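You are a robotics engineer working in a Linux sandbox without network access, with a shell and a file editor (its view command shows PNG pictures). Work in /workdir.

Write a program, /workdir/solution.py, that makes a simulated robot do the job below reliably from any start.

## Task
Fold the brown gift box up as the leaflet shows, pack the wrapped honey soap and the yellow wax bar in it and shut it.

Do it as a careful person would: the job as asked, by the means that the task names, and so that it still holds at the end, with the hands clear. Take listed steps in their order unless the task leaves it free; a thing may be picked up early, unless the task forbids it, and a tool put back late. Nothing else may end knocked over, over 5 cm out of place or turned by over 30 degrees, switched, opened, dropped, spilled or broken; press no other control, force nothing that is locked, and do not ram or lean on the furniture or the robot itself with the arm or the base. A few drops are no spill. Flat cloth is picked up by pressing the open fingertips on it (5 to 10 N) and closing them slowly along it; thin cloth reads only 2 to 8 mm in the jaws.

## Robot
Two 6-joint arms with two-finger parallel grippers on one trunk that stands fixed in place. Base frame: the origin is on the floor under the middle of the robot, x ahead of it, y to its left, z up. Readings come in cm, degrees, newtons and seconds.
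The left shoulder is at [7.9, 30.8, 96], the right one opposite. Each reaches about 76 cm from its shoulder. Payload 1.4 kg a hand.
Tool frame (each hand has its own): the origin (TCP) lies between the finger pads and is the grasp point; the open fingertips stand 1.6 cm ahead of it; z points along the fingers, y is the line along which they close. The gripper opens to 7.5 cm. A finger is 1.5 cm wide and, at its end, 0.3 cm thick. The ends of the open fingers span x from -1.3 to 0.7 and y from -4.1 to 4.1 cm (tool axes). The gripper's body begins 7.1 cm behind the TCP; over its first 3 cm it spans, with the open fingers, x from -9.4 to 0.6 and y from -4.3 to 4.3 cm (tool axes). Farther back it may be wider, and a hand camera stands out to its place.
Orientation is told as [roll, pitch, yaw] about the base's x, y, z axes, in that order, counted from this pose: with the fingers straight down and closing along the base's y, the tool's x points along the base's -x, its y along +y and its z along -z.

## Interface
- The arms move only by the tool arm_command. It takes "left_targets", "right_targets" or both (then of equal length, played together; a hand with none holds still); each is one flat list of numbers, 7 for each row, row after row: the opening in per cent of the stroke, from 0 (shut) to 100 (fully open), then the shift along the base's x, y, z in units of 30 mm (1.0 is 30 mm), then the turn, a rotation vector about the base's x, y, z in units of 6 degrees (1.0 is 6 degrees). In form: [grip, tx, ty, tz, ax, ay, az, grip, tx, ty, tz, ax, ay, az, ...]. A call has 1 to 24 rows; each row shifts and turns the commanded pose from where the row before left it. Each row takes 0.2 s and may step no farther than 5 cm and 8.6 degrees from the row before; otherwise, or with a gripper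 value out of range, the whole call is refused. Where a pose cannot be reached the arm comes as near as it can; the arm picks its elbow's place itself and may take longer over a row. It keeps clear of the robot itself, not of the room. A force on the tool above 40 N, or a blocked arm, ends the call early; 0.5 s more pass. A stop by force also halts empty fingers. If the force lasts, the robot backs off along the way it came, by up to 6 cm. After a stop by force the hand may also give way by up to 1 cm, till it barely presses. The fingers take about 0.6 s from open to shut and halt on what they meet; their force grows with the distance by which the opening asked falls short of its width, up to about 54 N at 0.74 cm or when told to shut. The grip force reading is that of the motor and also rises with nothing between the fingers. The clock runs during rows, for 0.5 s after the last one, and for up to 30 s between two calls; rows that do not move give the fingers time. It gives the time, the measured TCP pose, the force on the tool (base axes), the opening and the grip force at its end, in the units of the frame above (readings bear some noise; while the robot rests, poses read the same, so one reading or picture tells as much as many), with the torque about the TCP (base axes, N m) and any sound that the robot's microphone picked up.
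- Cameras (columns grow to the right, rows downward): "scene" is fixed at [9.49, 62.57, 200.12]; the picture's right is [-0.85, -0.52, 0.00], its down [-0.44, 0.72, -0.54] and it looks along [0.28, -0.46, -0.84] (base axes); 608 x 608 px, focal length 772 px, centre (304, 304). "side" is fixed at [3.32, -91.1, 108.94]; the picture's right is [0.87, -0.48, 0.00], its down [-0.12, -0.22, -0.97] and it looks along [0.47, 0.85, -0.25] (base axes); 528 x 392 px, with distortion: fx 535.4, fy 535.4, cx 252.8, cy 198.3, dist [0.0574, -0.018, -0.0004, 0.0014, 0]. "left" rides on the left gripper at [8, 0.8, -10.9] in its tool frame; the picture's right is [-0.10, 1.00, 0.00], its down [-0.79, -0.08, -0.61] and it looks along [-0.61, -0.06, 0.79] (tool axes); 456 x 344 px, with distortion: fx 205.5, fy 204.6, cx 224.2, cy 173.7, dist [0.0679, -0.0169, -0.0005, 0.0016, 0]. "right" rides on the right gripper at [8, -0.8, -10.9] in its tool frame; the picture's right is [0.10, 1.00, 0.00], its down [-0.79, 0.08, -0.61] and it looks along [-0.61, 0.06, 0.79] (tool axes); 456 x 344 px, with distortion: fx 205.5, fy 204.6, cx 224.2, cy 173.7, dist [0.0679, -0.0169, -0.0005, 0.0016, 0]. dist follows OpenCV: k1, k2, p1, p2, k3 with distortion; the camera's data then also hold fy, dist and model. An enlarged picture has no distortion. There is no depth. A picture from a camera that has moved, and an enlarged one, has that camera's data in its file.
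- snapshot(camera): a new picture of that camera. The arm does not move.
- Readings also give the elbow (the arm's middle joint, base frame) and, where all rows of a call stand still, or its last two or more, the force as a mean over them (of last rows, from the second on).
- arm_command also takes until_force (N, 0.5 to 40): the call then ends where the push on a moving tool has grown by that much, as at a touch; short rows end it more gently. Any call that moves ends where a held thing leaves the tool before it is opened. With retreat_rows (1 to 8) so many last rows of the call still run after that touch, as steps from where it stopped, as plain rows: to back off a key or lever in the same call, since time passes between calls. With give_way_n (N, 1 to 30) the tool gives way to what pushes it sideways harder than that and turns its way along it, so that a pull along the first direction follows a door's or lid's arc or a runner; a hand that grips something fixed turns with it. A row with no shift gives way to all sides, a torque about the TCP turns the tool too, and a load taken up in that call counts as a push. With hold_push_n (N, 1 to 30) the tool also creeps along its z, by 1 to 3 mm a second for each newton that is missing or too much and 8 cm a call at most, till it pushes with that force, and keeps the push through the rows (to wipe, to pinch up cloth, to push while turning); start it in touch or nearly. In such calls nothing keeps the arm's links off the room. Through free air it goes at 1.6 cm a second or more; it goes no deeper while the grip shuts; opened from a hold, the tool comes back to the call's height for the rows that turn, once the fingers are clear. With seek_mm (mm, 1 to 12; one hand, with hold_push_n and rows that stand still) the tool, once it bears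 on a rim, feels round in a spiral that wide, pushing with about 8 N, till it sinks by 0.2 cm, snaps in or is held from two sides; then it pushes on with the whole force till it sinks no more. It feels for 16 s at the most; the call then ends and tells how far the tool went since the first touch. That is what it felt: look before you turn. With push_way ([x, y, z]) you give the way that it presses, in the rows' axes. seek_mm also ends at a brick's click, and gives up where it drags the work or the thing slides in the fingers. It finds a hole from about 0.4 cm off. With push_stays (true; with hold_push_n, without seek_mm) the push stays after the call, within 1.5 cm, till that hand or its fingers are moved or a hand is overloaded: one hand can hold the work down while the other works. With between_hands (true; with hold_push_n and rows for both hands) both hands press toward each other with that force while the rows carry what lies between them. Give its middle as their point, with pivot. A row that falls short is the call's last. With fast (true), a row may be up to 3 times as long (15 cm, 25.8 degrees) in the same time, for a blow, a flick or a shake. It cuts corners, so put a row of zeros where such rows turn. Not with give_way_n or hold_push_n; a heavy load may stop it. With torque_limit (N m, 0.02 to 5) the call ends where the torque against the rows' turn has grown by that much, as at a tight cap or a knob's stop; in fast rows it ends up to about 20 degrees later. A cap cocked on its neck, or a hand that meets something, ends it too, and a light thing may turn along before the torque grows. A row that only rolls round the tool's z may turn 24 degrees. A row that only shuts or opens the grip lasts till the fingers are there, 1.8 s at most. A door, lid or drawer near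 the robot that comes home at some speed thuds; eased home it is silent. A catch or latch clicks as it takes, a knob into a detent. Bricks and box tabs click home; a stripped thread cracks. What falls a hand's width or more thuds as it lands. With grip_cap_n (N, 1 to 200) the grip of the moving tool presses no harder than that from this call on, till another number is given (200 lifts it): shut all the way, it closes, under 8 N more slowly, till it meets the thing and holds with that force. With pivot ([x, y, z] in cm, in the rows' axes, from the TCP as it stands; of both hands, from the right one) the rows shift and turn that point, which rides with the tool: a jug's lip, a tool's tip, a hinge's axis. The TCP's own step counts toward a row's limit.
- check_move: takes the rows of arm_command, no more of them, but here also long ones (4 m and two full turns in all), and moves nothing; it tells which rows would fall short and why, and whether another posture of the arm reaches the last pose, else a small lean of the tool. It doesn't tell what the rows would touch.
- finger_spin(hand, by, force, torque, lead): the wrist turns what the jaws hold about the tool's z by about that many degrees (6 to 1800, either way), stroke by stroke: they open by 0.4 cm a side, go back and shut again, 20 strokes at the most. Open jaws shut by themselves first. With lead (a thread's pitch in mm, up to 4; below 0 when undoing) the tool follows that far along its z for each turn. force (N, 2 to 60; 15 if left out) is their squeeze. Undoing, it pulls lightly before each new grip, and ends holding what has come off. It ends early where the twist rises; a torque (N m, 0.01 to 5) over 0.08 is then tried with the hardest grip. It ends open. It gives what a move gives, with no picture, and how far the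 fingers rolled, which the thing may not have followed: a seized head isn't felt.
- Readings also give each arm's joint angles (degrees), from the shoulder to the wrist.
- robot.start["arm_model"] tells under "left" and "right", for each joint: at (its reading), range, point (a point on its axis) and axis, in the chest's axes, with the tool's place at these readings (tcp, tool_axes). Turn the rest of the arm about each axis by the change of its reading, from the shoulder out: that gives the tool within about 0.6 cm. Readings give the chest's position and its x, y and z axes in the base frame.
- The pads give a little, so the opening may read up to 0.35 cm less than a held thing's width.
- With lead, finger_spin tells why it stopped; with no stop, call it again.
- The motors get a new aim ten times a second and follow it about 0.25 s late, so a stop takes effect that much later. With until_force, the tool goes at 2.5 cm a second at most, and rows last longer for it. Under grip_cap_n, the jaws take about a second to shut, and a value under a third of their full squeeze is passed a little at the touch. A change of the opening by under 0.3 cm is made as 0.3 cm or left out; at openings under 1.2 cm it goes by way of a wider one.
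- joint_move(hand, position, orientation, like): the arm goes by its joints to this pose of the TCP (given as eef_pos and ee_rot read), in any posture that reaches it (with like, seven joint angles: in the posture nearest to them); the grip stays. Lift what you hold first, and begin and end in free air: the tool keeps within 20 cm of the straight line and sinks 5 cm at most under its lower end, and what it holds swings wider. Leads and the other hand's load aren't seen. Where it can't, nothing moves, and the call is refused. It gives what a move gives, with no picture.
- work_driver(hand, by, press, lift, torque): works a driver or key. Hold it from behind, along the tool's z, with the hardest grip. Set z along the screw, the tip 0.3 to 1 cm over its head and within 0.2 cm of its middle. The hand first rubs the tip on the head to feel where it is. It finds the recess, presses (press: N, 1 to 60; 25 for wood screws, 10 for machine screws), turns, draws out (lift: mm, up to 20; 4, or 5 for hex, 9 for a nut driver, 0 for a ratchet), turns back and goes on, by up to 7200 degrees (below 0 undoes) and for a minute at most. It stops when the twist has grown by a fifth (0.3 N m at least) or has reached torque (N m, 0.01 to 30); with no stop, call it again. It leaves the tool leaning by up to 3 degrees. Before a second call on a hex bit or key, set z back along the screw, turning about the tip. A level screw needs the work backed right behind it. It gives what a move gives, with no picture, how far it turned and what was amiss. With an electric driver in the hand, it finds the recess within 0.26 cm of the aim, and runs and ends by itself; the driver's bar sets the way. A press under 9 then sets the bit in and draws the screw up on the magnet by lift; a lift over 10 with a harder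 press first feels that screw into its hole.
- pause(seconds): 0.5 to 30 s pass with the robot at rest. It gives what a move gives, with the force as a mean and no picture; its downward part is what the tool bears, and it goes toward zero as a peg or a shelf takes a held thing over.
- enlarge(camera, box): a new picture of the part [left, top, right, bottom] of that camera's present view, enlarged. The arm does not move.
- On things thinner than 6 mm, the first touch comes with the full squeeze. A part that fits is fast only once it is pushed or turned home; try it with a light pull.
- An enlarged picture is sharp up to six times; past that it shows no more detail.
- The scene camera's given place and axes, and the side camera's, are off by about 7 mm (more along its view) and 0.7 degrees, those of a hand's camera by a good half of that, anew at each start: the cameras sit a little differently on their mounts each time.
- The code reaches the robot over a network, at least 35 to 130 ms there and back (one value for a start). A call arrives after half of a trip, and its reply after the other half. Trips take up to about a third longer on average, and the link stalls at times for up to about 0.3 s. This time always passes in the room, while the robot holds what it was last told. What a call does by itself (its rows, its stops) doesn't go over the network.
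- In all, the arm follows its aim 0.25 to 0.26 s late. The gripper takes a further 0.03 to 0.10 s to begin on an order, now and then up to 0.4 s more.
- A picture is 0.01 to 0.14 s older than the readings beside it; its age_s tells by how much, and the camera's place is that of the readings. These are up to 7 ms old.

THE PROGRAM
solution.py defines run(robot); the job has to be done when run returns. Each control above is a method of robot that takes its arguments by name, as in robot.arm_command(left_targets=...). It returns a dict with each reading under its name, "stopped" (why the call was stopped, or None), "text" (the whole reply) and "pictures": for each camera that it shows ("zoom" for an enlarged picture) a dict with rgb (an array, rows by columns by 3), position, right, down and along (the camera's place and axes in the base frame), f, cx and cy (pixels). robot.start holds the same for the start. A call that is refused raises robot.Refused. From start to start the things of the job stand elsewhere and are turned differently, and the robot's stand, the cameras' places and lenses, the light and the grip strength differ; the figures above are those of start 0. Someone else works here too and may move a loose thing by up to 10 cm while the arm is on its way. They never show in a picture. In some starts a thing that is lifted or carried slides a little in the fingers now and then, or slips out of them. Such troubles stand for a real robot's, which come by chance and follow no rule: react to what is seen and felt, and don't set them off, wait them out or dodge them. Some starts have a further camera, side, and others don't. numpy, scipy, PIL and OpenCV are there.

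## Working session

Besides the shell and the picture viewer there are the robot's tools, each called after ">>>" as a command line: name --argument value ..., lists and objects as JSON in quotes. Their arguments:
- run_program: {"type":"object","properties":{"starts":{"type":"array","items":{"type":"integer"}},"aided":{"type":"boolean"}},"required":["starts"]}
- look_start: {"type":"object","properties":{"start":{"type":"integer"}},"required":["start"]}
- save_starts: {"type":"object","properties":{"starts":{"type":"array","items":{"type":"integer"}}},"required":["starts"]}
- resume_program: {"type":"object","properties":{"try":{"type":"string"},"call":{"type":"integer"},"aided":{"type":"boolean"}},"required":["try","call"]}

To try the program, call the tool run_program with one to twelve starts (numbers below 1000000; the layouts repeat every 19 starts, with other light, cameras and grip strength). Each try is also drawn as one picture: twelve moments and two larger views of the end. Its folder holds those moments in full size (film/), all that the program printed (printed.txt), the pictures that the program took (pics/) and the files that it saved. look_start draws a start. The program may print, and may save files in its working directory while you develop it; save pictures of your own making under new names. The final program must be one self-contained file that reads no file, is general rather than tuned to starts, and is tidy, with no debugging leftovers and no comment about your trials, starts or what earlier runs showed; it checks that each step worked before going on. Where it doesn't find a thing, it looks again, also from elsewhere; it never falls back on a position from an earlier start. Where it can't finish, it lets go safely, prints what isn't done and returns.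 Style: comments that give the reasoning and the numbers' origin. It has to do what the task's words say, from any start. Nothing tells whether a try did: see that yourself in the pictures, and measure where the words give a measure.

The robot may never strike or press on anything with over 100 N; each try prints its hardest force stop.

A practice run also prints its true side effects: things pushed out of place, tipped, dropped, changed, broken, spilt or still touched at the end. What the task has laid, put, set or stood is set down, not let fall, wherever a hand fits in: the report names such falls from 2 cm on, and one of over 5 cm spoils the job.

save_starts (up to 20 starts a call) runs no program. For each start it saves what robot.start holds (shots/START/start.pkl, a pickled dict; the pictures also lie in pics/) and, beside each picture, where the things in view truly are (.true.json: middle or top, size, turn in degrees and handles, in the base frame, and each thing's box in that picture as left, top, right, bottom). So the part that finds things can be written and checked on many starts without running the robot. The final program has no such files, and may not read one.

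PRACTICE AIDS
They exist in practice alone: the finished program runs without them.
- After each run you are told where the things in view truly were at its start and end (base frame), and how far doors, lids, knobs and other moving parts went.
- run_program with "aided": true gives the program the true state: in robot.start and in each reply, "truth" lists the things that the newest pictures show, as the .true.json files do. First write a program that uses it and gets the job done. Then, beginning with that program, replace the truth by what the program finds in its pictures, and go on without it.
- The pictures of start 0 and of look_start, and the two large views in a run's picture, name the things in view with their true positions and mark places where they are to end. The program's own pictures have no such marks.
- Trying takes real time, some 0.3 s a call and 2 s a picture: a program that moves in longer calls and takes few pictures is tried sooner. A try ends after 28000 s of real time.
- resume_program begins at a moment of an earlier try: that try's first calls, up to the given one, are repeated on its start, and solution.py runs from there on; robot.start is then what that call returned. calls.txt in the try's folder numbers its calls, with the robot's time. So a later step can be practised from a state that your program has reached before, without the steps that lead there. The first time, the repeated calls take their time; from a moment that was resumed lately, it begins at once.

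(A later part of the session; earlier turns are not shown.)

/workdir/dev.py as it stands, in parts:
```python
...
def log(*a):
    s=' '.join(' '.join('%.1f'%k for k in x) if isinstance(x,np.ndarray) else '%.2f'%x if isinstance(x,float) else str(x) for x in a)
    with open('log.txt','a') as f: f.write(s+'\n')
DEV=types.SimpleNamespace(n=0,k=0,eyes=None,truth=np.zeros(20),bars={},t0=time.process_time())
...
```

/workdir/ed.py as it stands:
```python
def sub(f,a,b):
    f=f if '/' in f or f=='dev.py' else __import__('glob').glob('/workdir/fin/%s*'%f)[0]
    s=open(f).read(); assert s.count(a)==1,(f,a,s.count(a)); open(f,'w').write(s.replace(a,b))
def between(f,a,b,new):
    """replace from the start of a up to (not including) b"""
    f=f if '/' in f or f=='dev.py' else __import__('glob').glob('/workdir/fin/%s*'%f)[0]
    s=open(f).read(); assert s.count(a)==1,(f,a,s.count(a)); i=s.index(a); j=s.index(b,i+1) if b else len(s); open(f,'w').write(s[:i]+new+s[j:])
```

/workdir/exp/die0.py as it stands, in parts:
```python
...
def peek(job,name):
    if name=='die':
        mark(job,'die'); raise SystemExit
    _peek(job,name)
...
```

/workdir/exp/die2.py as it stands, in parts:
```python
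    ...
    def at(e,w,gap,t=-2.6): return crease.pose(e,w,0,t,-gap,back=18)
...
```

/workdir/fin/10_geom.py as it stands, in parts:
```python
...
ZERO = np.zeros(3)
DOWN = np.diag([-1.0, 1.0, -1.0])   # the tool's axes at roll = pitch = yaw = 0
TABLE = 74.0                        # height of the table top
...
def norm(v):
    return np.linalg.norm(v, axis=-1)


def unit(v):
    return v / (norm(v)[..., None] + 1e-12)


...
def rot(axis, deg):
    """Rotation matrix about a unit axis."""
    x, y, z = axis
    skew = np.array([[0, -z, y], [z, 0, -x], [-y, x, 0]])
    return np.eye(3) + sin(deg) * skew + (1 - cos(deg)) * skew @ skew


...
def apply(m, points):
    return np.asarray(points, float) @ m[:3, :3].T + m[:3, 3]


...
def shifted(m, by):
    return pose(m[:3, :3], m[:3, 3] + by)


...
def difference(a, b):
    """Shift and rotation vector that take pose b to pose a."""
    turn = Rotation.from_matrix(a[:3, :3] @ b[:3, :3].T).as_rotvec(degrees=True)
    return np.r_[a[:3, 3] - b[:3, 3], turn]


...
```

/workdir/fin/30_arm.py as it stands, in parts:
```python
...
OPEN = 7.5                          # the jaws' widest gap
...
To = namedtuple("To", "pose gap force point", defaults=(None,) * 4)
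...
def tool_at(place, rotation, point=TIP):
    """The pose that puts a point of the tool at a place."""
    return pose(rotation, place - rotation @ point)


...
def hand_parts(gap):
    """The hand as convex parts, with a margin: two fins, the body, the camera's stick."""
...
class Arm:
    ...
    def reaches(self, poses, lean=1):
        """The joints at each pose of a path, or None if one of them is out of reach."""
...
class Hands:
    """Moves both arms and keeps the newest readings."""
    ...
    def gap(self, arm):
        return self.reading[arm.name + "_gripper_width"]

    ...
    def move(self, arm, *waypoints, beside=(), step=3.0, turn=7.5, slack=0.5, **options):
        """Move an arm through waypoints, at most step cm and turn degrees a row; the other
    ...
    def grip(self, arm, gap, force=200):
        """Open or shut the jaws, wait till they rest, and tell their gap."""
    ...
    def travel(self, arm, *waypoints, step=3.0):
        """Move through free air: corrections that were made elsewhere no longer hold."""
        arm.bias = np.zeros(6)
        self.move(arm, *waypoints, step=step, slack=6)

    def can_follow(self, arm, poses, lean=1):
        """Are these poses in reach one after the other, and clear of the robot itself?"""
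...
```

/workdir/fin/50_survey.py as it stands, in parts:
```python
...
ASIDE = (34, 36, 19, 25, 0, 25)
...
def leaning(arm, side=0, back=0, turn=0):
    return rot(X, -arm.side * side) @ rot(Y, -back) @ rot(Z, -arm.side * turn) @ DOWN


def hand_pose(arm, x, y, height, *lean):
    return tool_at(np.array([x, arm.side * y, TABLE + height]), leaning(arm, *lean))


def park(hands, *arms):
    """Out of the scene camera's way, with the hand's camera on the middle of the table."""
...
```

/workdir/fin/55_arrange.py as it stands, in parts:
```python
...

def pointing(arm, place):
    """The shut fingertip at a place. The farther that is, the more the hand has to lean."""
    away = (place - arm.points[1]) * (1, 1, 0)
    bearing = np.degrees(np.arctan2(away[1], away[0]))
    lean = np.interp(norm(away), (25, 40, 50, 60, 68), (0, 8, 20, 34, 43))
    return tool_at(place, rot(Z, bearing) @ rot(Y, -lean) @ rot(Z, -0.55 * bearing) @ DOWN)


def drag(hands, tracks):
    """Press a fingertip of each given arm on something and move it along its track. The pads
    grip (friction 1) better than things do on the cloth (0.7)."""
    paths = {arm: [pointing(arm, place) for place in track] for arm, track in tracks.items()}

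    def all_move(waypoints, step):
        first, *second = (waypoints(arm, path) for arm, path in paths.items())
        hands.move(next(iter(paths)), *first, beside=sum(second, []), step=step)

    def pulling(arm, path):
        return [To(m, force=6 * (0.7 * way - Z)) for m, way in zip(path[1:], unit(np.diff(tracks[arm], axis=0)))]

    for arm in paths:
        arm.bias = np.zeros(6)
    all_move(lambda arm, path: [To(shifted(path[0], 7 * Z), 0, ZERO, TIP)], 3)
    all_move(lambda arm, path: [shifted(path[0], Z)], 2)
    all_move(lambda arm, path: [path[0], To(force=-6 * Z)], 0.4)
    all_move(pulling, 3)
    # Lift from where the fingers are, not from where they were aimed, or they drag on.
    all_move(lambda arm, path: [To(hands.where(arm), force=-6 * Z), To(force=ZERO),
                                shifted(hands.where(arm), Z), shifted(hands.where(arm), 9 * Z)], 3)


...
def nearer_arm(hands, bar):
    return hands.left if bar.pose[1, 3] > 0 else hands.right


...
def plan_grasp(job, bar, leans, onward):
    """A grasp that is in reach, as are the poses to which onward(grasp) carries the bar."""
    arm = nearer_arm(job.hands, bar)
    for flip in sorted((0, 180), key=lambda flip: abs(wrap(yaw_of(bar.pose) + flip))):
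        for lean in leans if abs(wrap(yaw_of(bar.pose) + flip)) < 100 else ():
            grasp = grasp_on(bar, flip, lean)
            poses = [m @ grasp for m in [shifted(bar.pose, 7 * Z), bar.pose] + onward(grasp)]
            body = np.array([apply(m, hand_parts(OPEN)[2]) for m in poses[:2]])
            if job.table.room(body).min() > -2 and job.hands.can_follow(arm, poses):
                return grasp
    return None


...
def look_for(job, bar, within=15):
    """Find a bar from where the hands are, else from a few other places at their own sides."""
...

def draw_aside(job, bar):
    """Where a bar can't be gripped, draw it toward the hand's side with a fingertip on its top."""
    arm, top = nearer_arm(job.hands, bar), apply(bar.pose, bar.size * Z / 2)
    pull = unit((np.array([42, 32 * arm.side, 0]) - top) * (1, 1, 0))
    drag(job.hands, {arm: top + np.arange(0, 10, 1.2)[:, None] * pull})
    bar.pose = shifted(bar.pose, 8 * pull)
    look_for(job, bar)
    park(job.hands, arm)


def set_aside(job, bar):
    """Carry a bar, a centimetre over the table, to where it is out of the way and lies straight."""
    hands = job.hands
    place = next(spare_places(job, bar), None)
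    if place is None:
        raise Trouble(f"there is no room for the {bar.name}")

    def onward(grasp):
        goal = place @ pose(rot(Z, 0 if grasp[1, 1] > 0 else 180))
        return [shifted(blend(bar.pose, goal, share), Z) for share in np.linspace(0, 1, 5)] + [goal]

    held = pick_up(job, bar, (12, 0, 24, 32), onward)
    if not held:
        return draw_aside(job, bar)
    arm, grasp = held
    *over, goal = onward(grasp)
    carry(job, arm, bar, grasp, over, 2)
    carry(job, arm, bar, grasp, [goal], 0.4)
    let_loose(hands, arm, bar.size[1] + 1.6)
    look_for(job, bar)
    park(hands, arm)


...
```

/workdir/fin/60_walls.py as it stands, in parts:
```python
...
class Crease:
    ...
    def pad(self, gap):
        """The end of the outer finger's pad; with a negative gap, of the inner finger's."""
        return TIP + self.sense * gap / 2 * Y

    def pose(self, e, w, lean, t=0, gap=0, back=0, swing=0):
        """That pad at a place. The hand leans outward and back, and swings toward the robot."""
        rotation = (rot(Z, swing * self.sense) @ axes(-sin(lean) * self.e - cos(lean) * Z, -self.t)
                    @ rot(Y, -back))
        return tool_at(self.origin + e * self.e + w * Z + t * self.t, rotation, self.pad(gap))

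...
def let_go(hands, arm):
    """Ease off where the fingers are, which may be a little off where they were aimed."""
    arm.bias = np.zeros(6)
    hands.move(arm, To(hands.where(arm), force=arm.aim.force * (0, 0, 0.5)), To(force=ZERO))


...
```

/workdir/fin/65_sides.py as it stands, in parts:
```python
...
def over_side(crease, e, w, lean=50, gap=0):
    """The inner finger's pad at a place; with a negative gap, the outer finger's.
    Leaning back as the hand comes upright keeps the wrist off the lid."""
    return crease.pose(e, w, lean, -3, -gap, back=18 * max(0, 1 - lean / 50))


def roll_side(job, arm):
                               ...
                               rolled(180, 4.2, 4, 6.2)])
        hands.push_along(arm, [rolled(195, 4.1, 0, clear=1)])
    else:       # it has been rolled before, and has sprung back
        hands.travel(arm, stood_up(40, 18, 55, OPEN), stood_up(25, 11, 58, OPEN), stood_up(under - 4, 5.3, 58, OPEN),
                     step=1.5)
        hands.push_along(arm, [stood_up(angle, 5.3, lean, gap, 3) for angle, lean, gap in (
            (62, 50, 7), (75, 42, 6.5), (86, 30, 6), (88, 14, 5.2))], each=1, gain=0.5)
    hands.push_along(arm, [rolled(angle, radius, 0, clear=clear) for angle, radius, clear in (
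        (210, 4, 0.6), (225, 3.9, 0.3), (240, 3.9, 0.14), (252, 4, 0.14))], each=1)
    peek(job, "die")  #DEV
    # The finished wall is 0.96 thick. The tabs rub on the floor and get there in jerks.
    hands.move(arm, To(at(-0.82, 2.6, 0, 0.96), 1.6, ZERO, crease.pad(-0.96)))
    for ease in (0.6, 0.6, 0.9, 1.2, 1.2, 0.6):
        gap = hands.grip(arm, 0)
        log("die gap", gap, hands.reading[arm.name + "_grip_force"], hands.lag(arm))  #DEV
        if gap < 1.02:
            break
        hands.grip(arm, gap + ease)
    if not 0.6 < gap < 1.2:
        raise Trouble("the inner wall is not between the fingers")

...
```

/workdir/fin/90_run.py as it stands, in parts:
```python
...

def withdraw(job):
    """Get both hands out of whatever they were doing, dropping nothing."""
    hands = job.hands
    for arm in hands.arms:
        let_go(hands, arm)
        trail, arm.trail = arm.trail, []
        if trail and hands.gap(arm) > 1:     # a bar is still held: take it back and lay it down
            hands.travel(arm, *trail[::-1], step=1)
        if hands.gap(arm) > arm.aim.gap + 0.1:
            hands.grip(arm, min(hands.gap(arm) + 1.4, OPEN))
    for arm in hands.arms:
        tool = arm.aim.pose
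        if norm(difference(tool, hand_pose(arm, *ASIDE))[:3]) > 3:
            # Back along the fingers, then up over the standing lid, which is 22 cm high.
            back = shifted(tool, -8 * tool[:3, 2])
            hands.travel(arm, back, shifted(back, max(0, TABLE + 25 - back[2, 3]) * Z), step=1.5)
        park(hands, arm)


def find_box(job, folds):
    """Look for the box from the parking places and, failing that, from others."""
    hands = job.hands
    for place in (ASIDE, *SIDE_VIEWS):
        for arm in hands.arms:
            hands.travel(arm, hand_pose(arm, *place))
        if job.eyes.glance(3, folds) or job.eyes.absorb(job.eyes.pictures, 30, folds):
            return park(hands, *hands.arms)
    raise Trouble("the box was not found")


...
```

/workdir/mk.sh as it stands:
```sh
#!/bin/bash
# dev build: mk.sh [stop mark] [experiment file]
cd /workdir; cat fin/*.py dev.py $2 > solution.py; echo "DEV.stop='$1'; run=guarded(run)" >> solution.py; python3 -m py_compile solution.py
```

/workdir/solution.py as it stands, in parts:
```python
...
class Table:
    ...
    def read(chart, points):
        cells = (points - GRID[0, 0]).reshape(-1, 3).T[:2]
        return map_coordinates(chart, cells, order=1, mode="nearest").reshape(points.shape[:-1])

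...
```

```bash
cd /workdir; python3 - <<'E'
from ed import *
sub('65','''    Leaning back as the hand comes upright keeps the wrist off the lid."""
    return crease.pose(e, w, lean, -3, -gap, back=18 * max(0, 1 - lean / 50))''',
'''    Leaning back as the hand comes upright keeps the wrist off the lid; low down, the hand has to
    go farther in for that, or its fingers would rest on the front wall."""
    return crease.pose(e, w, lean, -3 + 0.3 * max(0, 2.6 - w), -gap, back=18 * max(0, 1 - lean / 50))''')
sub('65','''        (210, 4, 0.6), (225, 3.9, 0.3), (240, 3.9, 0.14), (252, 4, 0.14))], each=1)
    peek(job, "die")  #DEV
    # The finished wall is 0.96 thick. The tabs rub on the floor and get there in jerks.
    hands.move(arm, To(at(-0.82, 2.6, 0, 0.96), 1.6, ZERO, crease.pad(-0.96)))
''','''        (210, 4, 0.6), (225, 3.9, 0.3), (240, 3.9, 0.14))], each=1)
    # From 250 degrees on the tabs rub on the floor, and the inner wall has to slide up between the
    # pads. Friction locks that unless they squeeze in the wall's lowest third.
    arm.bias = np.zeros(6)
    hands.move(arm, To(at(-2.7, 2.6, 0, 3), 3, ZERO, crease.pad(-3)), at(-2.7, 1.2, 0, 3), step=0.7)
    peek(job, "die")  #DEV
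    # The finished wall is 0.96 thick. If it sticks on the way there, ease off and try again.
    hands.move(arm, To(at(-0.82, 1.4, 0, 0.96), 1.6, ZERO, crease.pad(-0.96)))
''')
between('90','def withdraw(job):','def find_box','''def withdraw(job):
    """Get both hands out of whatever they were doing, dropping nothing. A hand that pinches the
    box or presses on it goes last, so that the other does not take the box along."""
    hands = job.hands
    for arm in sorted(hands.arms, key=lambda arm: 0.05 < hands.gap(arm) < 0.6 or arm.aim.force[2] < -10):
        let_go(hands, arm)
        trail, arm.trail = arm.trail, []
        if trail and hands.gap(arm) > 1:     # a bar is still held: take it back and lay it down
            hands.travel(arm, *trail[::-1], step=1)
        if hands.gap(arm) > arm.aim.gap + 0.1:
            hands.grip(arm, min(hands.gap(arm) + 1.4, OPEN))
        tool = arm.aim.pose
        if norm(difference(tool, hand_pose(arm, *ASIDE))[:3]) > 3:
            # Back along the fingers, then up over the standing lid, which is 22 cm high.
            back = shifted(tool, -8 * tool[:3, 2])
            hands.travel(arm, back, shifted(back, max(0, TABLE + 25 - back[2, 3]) * Z), step=1.5)
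        park(hands, arm)


''')
E
cat > exp/near.py <<'E'
def run(robot):
    h=Hands(robot); park(h,*h.arms); arm=h.right
    opts=[None,(0,-20,0),(0,-40,0),(0,0,90),(0,-15,90),(0,-30,90),(0,-45,90),(0,-30,60),(20,-25,90),(0,-20,-90),(0,-35,-90)]
    for o in opts:
        s=''
        for y in (14,22,30,38,46):
            for x in (13,15,17,19,21,23,25):
                p=np.array([x,-y,TABLE+1.7]); m=pointing(arm,p) if o is None else tool_at(p,leaning(arm,*o))
                ps=[shifted(m,9*Z+12*X),shifted(m,7*Z),shifted(m,-.5*Z)]
                s+='-' if arm.reaches(ps) is None else '#' if h.can_follow(arm,ps) else 'b'
            s+=' '
        log(s,o)
    log(arm.limits.ravel())
E
./mk.sh "" exp/near.py
```

```text
(no output)
```

>>> run_program --starts '[346]' --aided true

```text
start 346: the program ran to its end; ended at 33 s after 275 calls; force stops 0; side effects: none; picture: runs/111_start346/film.png
truly, at the start (base frame, cm): brown gift box middle [31.4, -1.7, 74.1], turned -27.0 degrees; wrapped honey soap middle [25.0, 23.5, 75.0], turned 52.0 degrees; brown gift box inside top [31.6, -1.3, 74.3], turned -27.0 degrees; yellow wax bar middle [23.0, -34.6, 74.8], turned 115.0 degrees; brown gift box right front ear middle [37.8, -14.3, 74.1], turned to -0.0 degrees (shut 90.0, open 0.0); brown gift box back wall middle [35.2, 6.0, 74.1], turned to -0.0 degrees (shut 90.0, open 0.0); brown gift box left back ear middle [25.0, 10.9, 74.1], turned to 0.0 degrees (shut 90.0, open 0.0); brown gift box lid middle [39.0, 13.5, 74.1], turned to -0.0 degrees (shut 90.0, open 0.0); brown gift box left lid wing middle [29.6, 18.2, 74.1], turned to 0.0 degrees (shut 90.0, open 0.0); brown gift box front wall middle [27.6, -9.3, 74.1], turned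 to 0.0 degrees (shut 90.0, open 0.0); brown gift box right outer wall middle [42.6, -7.3, 74.1], turned to -0.0 degrees (shut 90.0, open 0.0); brown gift box right wall top middle [45.7, -8.8, 74.1], turned to 0.0 degrees (shut 90.0, open 0.0); brown gift box left outer wall middle [20.2, 3.9, 74.1], turned to -0.0 degrees (shut 90.0, open 0.0); brown gift box right inner wall middle [48.8, -10.3, 74.1], turned to 0.0 degrees (shut 90.0, open 0.0); brown gift box tuck flap middle [42.6, 20.7, 74.1], turned to -0.0 degrees (shut 90.0, open 0.0); brown gift box left wall top middle [17.1, 5.5, 74.1], turned to -0.0 degrees (shut 90.0, open 0.0)
truly, at the end (base frame, cm): brown gift box middle [31.4, -1.7, 74.1], turned -27.0 degrees; wrapped honey soap middle [25.0, 23.5, 75.0], turned 52.0 degrees; brown gift box inside top [31.6, -1.3, 74.3], turned -27.0 degrees; yellow wax bar middle [23.0, -34.6, 74.8], turned 115.0 degrees; brown gift box tuck flap middle [42.6, 20.7, 74.1], turned to -0.0 degrees (shut 90.0, open 0.0); brown gift box left lid wing middle [29.6, 18.2, 74.1], turned to 0.0 degrees (shut 90.0, open 0.0); brown gift box right front ear middle [37.8, -14.3, 74.1], turned to -0.0 degrees (shut 90.0, open 0.0); brown gift box lid middle [39.0, 13.5, 74.1], turned to -0.0 degrees (shut 90.0, open 0.0); brown gift box left back ear middle [25.0, 10.9, 74.1], turned to 0.0 degrees (shut 90.0, open 0.0); brown gift box front wall middle [27.6, -9.3, 74.1], turned to 0.0 degrees (shut 90.0, open 0.0); leaflet middle [66.5, -24.5, 87.3], turned -79.0 degrees; brown gift box right inner wall middle [48.8, -10.3, 74.1], turned to 0.0 degrees (shut 90.0, open 0.0); brown gift box right wall top middle [45.7, -8.8, 74.1], turned to 0.0 degrees (shut 90.0,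 open 0.0); brown gift box back wall middle [35.2, 6.0, 74.1], turned to -0.0 degrees (shut 90.0, open 0.0); brown gift box right outer wall middle [42.6, -7.3, 74.1], turned to -0.0 degrees (shut 90.0, open 0.0); brown gift box right lid wing middle [48.4, 8.8, 74.1], turned to 0.0 degrees (shut 90.0, open 0.0)
truly, parts that move: brown gift box right front ear turns from 90 (shut) to 0 (open) degrees: -0 at the start, -0 to -0 on the way, -0 at the end; brown gift box back wall turns from 90 (shut) to 0 (open) degrees: -0 at the start, -0 to -0 on the way, -0 at the end; brown gift box left back ear turns from 90 (shut) to 0 (open) degrees: 0 at the start, 0 to 0 on the way, 0 at the end; brown gift box lid turns from 90 (shut) to 0 (open) degrees: -0 at the start, -0 to -0 on the way, -0 at the end; brown gift box left lid wing turns from 90 (shut) to 0 (open) degrees: 0 at the start, 0 to 0 on the way, 0 at the end; brown gift box front wall turns from 90 (shut) to 0 (open) degrees: 0 at the start, 0 to 0 on the way, 0 at the end; brown gift box right outer wall turns from 90 (shut) to 0 (open) degrees: -0 at the start, -0 to -0 on the way, -0 at the end; brown gift box right wall top turns from 90 (shut) to 0 (open) degrees: 0 at the start, 0 to 0 on the way, 0 at the end
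```

```bash
cd /workdir; cat $(ls -d runs/* | tail -1)/log.txt
```

```text
bbbb### bbbb### bbbbb## bbbb### b######  None
bb##### bb##### bbb#### bb##### bb#####  (0, -20, 0)
bb----- bb#---- bb#---- bb#---- bb-----  (0, -40, 0)
bbbbb## bbbbb## -bbbb## -bbbb## -------  (0, 0, 90)
bbbb### bbbb### bbbb### bbbb### -----##  (0, -15, 90)
bbbb#-- bbbb##- bbbb### bbbb### --bb##-  (0, -30, 90)
------- b------ b------ b------ b------  (0, -45, 90)
bbbb#-- bbbb##- bbbb##- bbbb##- bbb###-  (0, -30, 60)
bbbb### bbbb### bbbb### ------- -------  (20, -25, 90)
----### bbbb### bbbb### bbbb### #######  (0, -20, -90)
-bbb--- bbbb#-- bbbb#-- bbbb--- ###----  (0, -35, -90)
-148.0 173.0 -88.0 118.0 2.0 175.0 -88.0 88.0 2.0 178.0 -118.0 118.0
END calls 275 cpu 8
```

```bash
cd /workdir; cat > exp/near.py <<'E'
def run(robot):
    h=Hands(robot); park(h,*h.arms); arm=h.right
    for hov in (7,2.5):
      for o in [(0,-22,0),(0,-28,0),(0,-34,0),(0,-40,0),(0,-46,0)]:
        s=''
        for y in (14,22,30,40):
            for x in (14,15,16,17,18,19,21,24):
                p=np.array([x,-y,TABLE+1.7]); m=tool_at(p,leaning(arm,*o))
                ps=[hand_pose(arm,28,y,10,0,-18,0),shifted(m,hov*Z),shifted(m,-.5*Z)]
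                s+='-' if arm.reaches(ps) is None else '#' if h.can_follow(arm,ps) else 'b'
            s+=' '
        log(s,o,hov)
E
./mk.sh "" exp/near.py
```

```text
(no output)
```

>>> run_program --starts '[342]' --aided true

```text
start 342: the program ran to its end; ended at 37 s after 322 calls; force stops 0; side effects: none; picture: runs/112_start342/film.png
truly, at the start (base frame, cm): brown gift box middle [43.5, -10.7, 74.1], turned -52.0 degrees; wrapped honey soap middle [69.2, 17.1, 75.0], turned -170.0 degrees; brown gift box inside top [43.8, -10.4, 74.3], turned -52.0 degrees; yellow wax bar middle [55.1, -43.3, 74.8], turned -160.0 degrees
truly, at the end (base frame, cm): brown gift box middle [43.5, -10.7, 74.1], turned -52.0 degrees; wrapped honey soap middle [69.2, 17.1, 75.0], turned -170.0 degrees; brown gift box inside top [43.8, -10.4, 74.3], turned -52.0 degrees; yellow wax bar middle [55.1, -43.3, 74.8], turned -160.0 degrees; brown gift box right front ear middle [43.8, -24.8, 74.1], turned to -0.0 degrees (shut 90.0, open 0.0); brown gift box front wall middle [36.8, -15.8, 74.1], turned to 0.0 degrees (shut 90.0, open 0.0); brown gift box right wall top middle [53.3, -23.3, 74.1], turned to 0.0 degrees (shut 90.0, open 0.0); brown gift box right outer wall middle [51.1, -20.6, 74.1], turned to -0.0 degrees (shut 90.0, open 0.0); brown gift box right inner wall middle [55.3, -26.1, 74.1], turned to 0.0 degrees (shut 90.0, open 0.0); brown gift box left front ear middle [29.9, -6.8, 74.1], turned to -0.0 degrees (shut 90.0, open 0.0); brown gift box left inner wall middle [31.7, 4.7, 74.1], turned to 0.0 degrees (shut 90.0, open 0.0); brown gift box right back ear middle [57.1, -14.6, 74.1], turned to 0.0 degrees (shut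 90.0, open 0.0); brown gift box left lid wing middle [50.6, 8.0, 74.1], turned to 0.0 degrees (shut 90.0, open 0.0); brown gift box left back ear middle [43.3, 3.5, 74.1], turned to 0.0 degrees (shut 90.0, open 0.0); brown gift box left wall top middle [33.8, 2.0, 74.1], turned to 0.0 degrees (shut 90.0, open 0.0); brown gift box back wall middle [50.3, -5.4, 74.1], turned to -0.0 degrees (shut 90.0, open 0.0)
truly, parts that move: brown gift box left inner wall turns from 90 (shut) to 0 (open) degrees: 0 at the start, 0 to 0 on the way, 0 at the end; brown gift box left lid wing turns from 90 (shut) to 0 (open) degrees: 0 at the start, 0 to 0 on the way, 0 at the end; brown gift box left back ear turns from 90 (shut) to 0 (open) degrees: 0 at the start, 0 to 0 on the way, 0 at the end; brown gift box left wall top turns from 90 (shut) to 0 (open) degrees: 0 at the start, 0 to 0 on the way, 0 at the end; brown gift box left outer wall turns from 90 (shut) to 0 (open) degrees: -0 at the start, -0 to -0 on the way, -0 at the end; brown gift box right front ear turns from 90 (shut) to 0 (open) degrees: -0 at the start, -0 to -0 on the way, -0 at the end; brown gift box front wall turns from 90 (shut) to 0 (open) degrees: 0 at the start, 0 to 0 on the way, 0 at the end; brown gift box right wall top turns from 90 (shut) to 0 (open) degrees: 0 at the start, 0 to 0 on the way, 0 at the end
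```

```bash
cd /workdir; cat $(ls -d runs/* | tail -1)/log.txt
```

```text
bbb##### bbb##### bbbb#### bbb#####  (0, -22, 0) 7
bbb##### bbb##### bbb##### bbb#####  (0, -28, 0) 7
bbb##### bbb##### bbb##### bbb#####  (0, -34, 0) 7
bbb##### bbb##### bbb##### bbb#####  (0, -40, 0) 7
bbb##### bbb##### bbb##### bbb#####  (0, -46, 0) 7
bbb##### bbb##### bbb##### bbb#####  (0, -22, 0) 2.50
bbb##### bbb##### bbb##### bbb#####  (0, -28, 0) 2.50
bbb##### bbb##### bbb##### bbb#####  (0, -34, 0) 2.50
bbb##### bbb##### bbb##### bbb#####  (0, -40, 0) 2.50
bb###### bb###### bb###### bb######  (0, -46, 0) 2.50
END calls 322 cpu 7
```

```bash
cd /workdir; python3 - <<'E'
from ed import *
between('55','def pointing(arm, place):','def drag(','''def pointing(arm, place):
    """The shut fingertip at a place. The farther that is, the more the hand has to lean; close to
    the robot it leans the other way, which keeps its camera off the stand."""
    away, close = (place - arm.points[1]) * (1, 1, 0), np.interp(place[0], (19, 26), (1, 0))
    bearing = np.degrees(np.arctan2(away[1], away[0])) * (1 - close)
    lean = np.interp(norm(away), (25, 40, 50, 60, 68), (0, 8, 20, 34, 43)) - 28 * close
    return tool_at(place, rot(Z, bearing) @ rot(Y, -lean) @ rot(Z, -0.55 * bearing) @ DOWN)


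''')
sub('55','''    """A grasp that is in reach, as are the poses to which onward(grasp) carries the bar."""
    arm = nearer_arm(job.hands, bar)
''','''    """A grasp that is in reach, even if the bar should lie a little nearer to the robot than it
    was seen, as are the poses to which onward(grasp) carries the bar."""
    arm, nearer = nearer_arm(job.hands, bar), shifted(bar.pose, -1.3 * X)
''')
sub('55','''            poses = [m @ grasp for m in [shifted(bar.pose, 7 * Z), bar.pose] + onward(grasp)]
            body = np.array([apply(m, hand_parts(OPEN)[2]) for m in poses[:2]])
''','''            poses = [m @ grasp for m in [shifted(nearer, 7 * Z), nearer, bar.pose] + onward(grasp)]
            body = apply(poses[2], hand_parts(OPEN)[2])
''')
between('55','def draw_aside(job, bar):','def set_aside','''def draw_aside(job, bar):
    """Where a bar can't be gripped, draw it toward the hand's side with a fingertip on its top."""
    hands, arm = job.hands, nearer_arm(job.hands, bar)
    if bar.pose[0, 3] < 22:     # the stand hides it, except from a hand that looks along its foot
        hands.travel(arm, To(hand_pose(arm, 27, arm.side * bar.pose[1, 3] + 2, 12, 0, -15, 90), OPEN))
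        look_for(job, bar)
        park(hands, arm)
    top, along = apply(bar.pose, bar.size * Z / 2), bar.pose[:3, 0] * np.sign(bar.pose[0, 0])
    if top[0] < 18:             # the robot lets no fingertip come nearer than x = 17
        top += (bar.size[0] / 2 - 1.8) * along
        top[0] = max(top[0], 17.3)
    pull = unit((np.array([42, 32 * arm.side, 0]) - top) * (1, 1, 0))
    drag(hands, {arm: top + np.arange(0, 10, 1.2)[:, None] * pull})
    bar.pose = shifted(bar.pose, 8 * pull)
    look_for(job, bar)
    park(hands, arm)


''')
E
./mk.sh A; grep -n "shifted(path\[0\], 7" fin/55*
```

```text
74:    all_move(lambda arm, path: [To(shifted(path[0], 7 * Z), 0, ZERO, TIP)], 3)
```

>>> run_program --starts '[346]' --aided true

```text
start 346: the program ran to its end; ended at 186 s after 166 calls; force stops 0; side effects: none; picture: runs/113_start346/film.png
truly, at the start (base frame, cm): brown gift box middle [31.4, -1.7, 74.1], turned -27.0 degrees; wrapped honey soap middle [25.0, 23.5, 75.0], turned 52.0 degrees; brown gift box inside top [31.6, -1.3, 74.3], turned -27.0 degrees; yellow wax bar middle [23.0, -34.6, 74.8], turned 115.0 degrees; brown gift box right front ear middle [37.8, -14.3, 74.1], turned to -0.0 degrees (shut 90.0, open 0.0); brown gift box back wall middle [35.2, 6.0, 74.1], turned to -0.0 degrees (shut 90.0, open 0.0); brown gift box left back ear middle [25.0, 10.9, 74.1], turned to 0.0 degrees (shut 90.0, open 0.0); brown gift box lid middle [39.0, 13.5, 74.1], turned to -0.0 degrees (shut 90.0, open 0.0); brown gift box left lid wing middle [29.6, 18.2, 74.1], turned to 0.0 degrees (shut 90.0, open 0.0); brown gift box front wall middle [27.6, -9.3, 74.1], turned to 0.0 degrees (shut 90.0, open 0.0); brown gift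 box right outer wall middle [42.6, -7.3, 74.1], turned to -0.0 degrees (shut 90.0, open 0.0); brown gift box right wall top middle [45.7, -8.8, 74.1], turned to 0.0 degrees (shut 90.0, open 0.0); brown gift box left outer wall middle [20.2, 3.9, 74.1], turned to -0.0 degrees (shut 90.0, open 0.0); brown gift box right inner wall middle [48.8, -10.3, 74.1], turned to 0.0 degrees (shut 90.0, open 0.0); brown gift box tuck flap middle [42.6, 20.7, 74.1], turned to -0.0 degrees (shut 90.0, open 0.0); brown gift box left wall top middle [17.1, 5.5, 74.1], turned to -0.0 degrees (shut 90.0, open 0.0)
truly, at the end (base frame, cm): brown gift box middle [33.2, -0.5, 74.2], turned 4.0 degrees; wrapped honey soap middle [40.4, 38.6, 75.0], turned 1.0 degrees; brown gift box inside top [33.2, -0.1, 74.3], turned 4.0 degrees; yellow wax bar middle [40.3, -38.7, 74.8], turned 180.0 degrees; brown gift box tuck flap middle [31.4, 24.4, 74.1], turned to -0.0 degrees (shut 90.0, open 0.0); brown gift box lid middle [32.0, 16.4, 74.2], turned to -0.0 degrees (shut 90.0, open 0.0); brown gift box right lid wing middle [42.5, 17.1, 74.2], turned to 0.4 degrees (shut 90.0, open 0.0); brown gift box left lid wing middle [21.5, 15.6, 74.2], turned to 0.2 degrees (shut 90.0, open 0.0); brown gift box front wall middle [33.8, -9.0, 74.2], turned to 0.0 degrees (shut 90.0, open 0.0); brown gift box back wall middle [32.6, 8.0, 74.2], turned to -0.0 degrees (shut 90.0, open 0.0); brown gift box right back ear middle [44.0, 8.7, 74.2], turned to 0.4 degrees (shut 90.0, open 0.0); brown gift box left front ear middle [22.5, -9.7, 74.2], turned to 0.4 degrees (shut 90.0, open 0.0); leaflet middle [66.9, -24.7, 87.3], turned -80.0 degrees; brown gift box right front ear middle [45.2, -8.1, 74.2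], turned to 0.2 degrees (shut 90.0, open 0.0); brown gift box left back ear middle [21.3, 7.0, 74.2], turned to 0.2 degrees (shut 90.0, open 0.0); brown gift box right outer wall middle [45.7, 0.4, 74.2], turned to 0.0 degrees (shut 90.0, open 0.0)
truly, parts that move: brown gift box right front ear turns from 90 (shut) to 0 (open) degrees: -0 at the start, -0 to 0.3 on the way, 0.2 at the end; brown gift box back wall turns from 90 (shut) to 0 (open) degrees: -0 at the start, -0 to -0 on the way, -0 at the end; brown gift box left back ear turns from 90 (shut) to 0 (open) degrees: 0 at the start, 0 to 0.2 on the way, 0.2 at the end; brown gift box lid turns from 90 (shut) to 0 (open) degrees: -0 at the start, -0 to -0 on the way, -0 at the end; brown gift box left lid wing turns from 90 (shut) to 0 (open) degrees: 0 at the start, 0 to 0.2 on the way, 0.2 at the end; brown gift box front wall turns from 90 (shut) to 0 (open) degrees: 0 at the start, 0 to 0 on the way, 0 at the end; brown gift box right outer wall turns from 90 (shut) to 0 (open) degrees: -0 at the start, -0 to -0 on the way, 0 at the end; brown gift box right wall top turns from 90 (shut) to 0 (open) degrees: 0 at the start, 0 to 0 on the way, -0 at the end
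```

```bash
cd /workdir; grep -v '^fit' $(ls -d runs/* | tail -1)/log.txt | cut -c1-170 | head -50
```

```text
STEP lay the blank out 0
tips left -0.7 -0.6 0.0 -1.6 1.71
tips right -0.7 -0.3 1.3 -0.2 2.37
bar27 c51 soap lrr q0.88 at 24.6 23.4 1.0 54 (err -0.4 -0.1 0.0 2)
bar29 c51 wax  rss q0.72 at 23.8 -34.1 0.8 115 (err 0.8 0.5 0.0 0)
bar30 c51 wax  rss q0.69 at 24.0 -34.3 0.8 115 (err 1.0 0.3 0.0 -0)
bar31 c51 wax  srs q0.62 at 23.0 -32.9 0.8 101 (err 0.0 1.7 0.0 -14)
bar32 c51 wax  ll q0.00 at 37.4 -69.9 0.8 95 (err 14.4 -35.3 0.0 -20)
bar33 c51 wax  ll q0.00 at 40.3 -65.9 0.8 96 (err 17.3 -31.3 0.0 -19)
places 33.0 0.0 5.00 37.0 0.0
bar35 c55 soap l q0.99 at 24.7 23.6 1.0 51 (err -0.3 0.1 0.0 -1)
bar37 c71 soap l q1.00 at 40.0 38.9 1.0 1 (err -0.4 0.3 0.0 0)
bar39 c77 wax  r q0.99 at 22.9 -34.9 0.8 115 (err -0.1 -0.3 0.0 0)
bar41 c94 wax  r q1.00 at 39.9 -39.0 0.8 180 (err -0.4 -0.3 0.0 0)
stroke 34.8 15.7 27.0 16.5 32.1 -11.3 38.7 -8.0 to 33.0 0.0 5.00
stroke 37.4 25.3 34.8 25.3 27.8 -8.0 28.8 -8.9 to 33.0 0.0 5.00
tips left -0.5 -0.0 0.5 -0.5 1.28
tips right -0.3 -0.2 0.8 -0.2 1.24
MARK A call 166 t 185.60 cpu 10
END calls 166 cpu 10
```

```bash
cd /workdir && ls && cat mk.sh final.sh && wc -l fin/* && ./mk.sh && python -c "import ast;ast.parse(open('solution.py').read())" && wc -l solution.py
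```

```text
C.py
G.py
L.py
V.py
__pycache__
a1.py
a10.py
a11.py
a12.py
a2.py
a3.py
a4.py
a5.py
a6.py
a7.py
a8.py
a9.py
b1.py
b2.py
b3.py
b4.py
b5.py
b6.py
b7.py
c1.py
c2.py
c3.py
c4.py
c5.py
d1.py
d2.py
d3.py
d4.py
d5.py
d6.py
dev.py
e1.py
ed.py
exp
fin
final.sh
gm.py
lg.sh
mk.sh
old
outl.py
p.py
pics
qs.sh
rect.py
runs
sheet.py
shots
solution.py
src
st.sh
start0
study.pkl
tl.sh
top.py
#!/bin/bash
# dev build: mk.sh [stop mark] [experiment file]
cd /workdir; cat fin/*.py dev.py $2 > solution.py; echo "DEV.stop='$1'; run=guarded(run)" >> solution.py; python3 -m py_compile solution.py
#!/bin/bash
cd /workdir; cat fin/*.py | grep -v '#DEV$' | python3 -c "import sys; open('solution.py','w').write(sys.stdin.read().rstrip()+'\n')"; python3 -m py_compile solution.py; grep -n 'DEV\|dev_\|log(\|peek(' solution.py; wc -l solution.py
   124 fin/10_geom.py
   129 fin/20_card.py
   313 fin/30_arm.py
   408 fin/40_vision.py
   224 fin/45_table.py
    61 fin/50_survey.py
   330 fin/55_arrange.py
   208 fin/60_walls.py
   295 fin/65_sides.py
    80 fin/70_pack.py
   181 fin/75_lid.py
   125 fin/90_run.py
  2478 total
2586 solution.py
```

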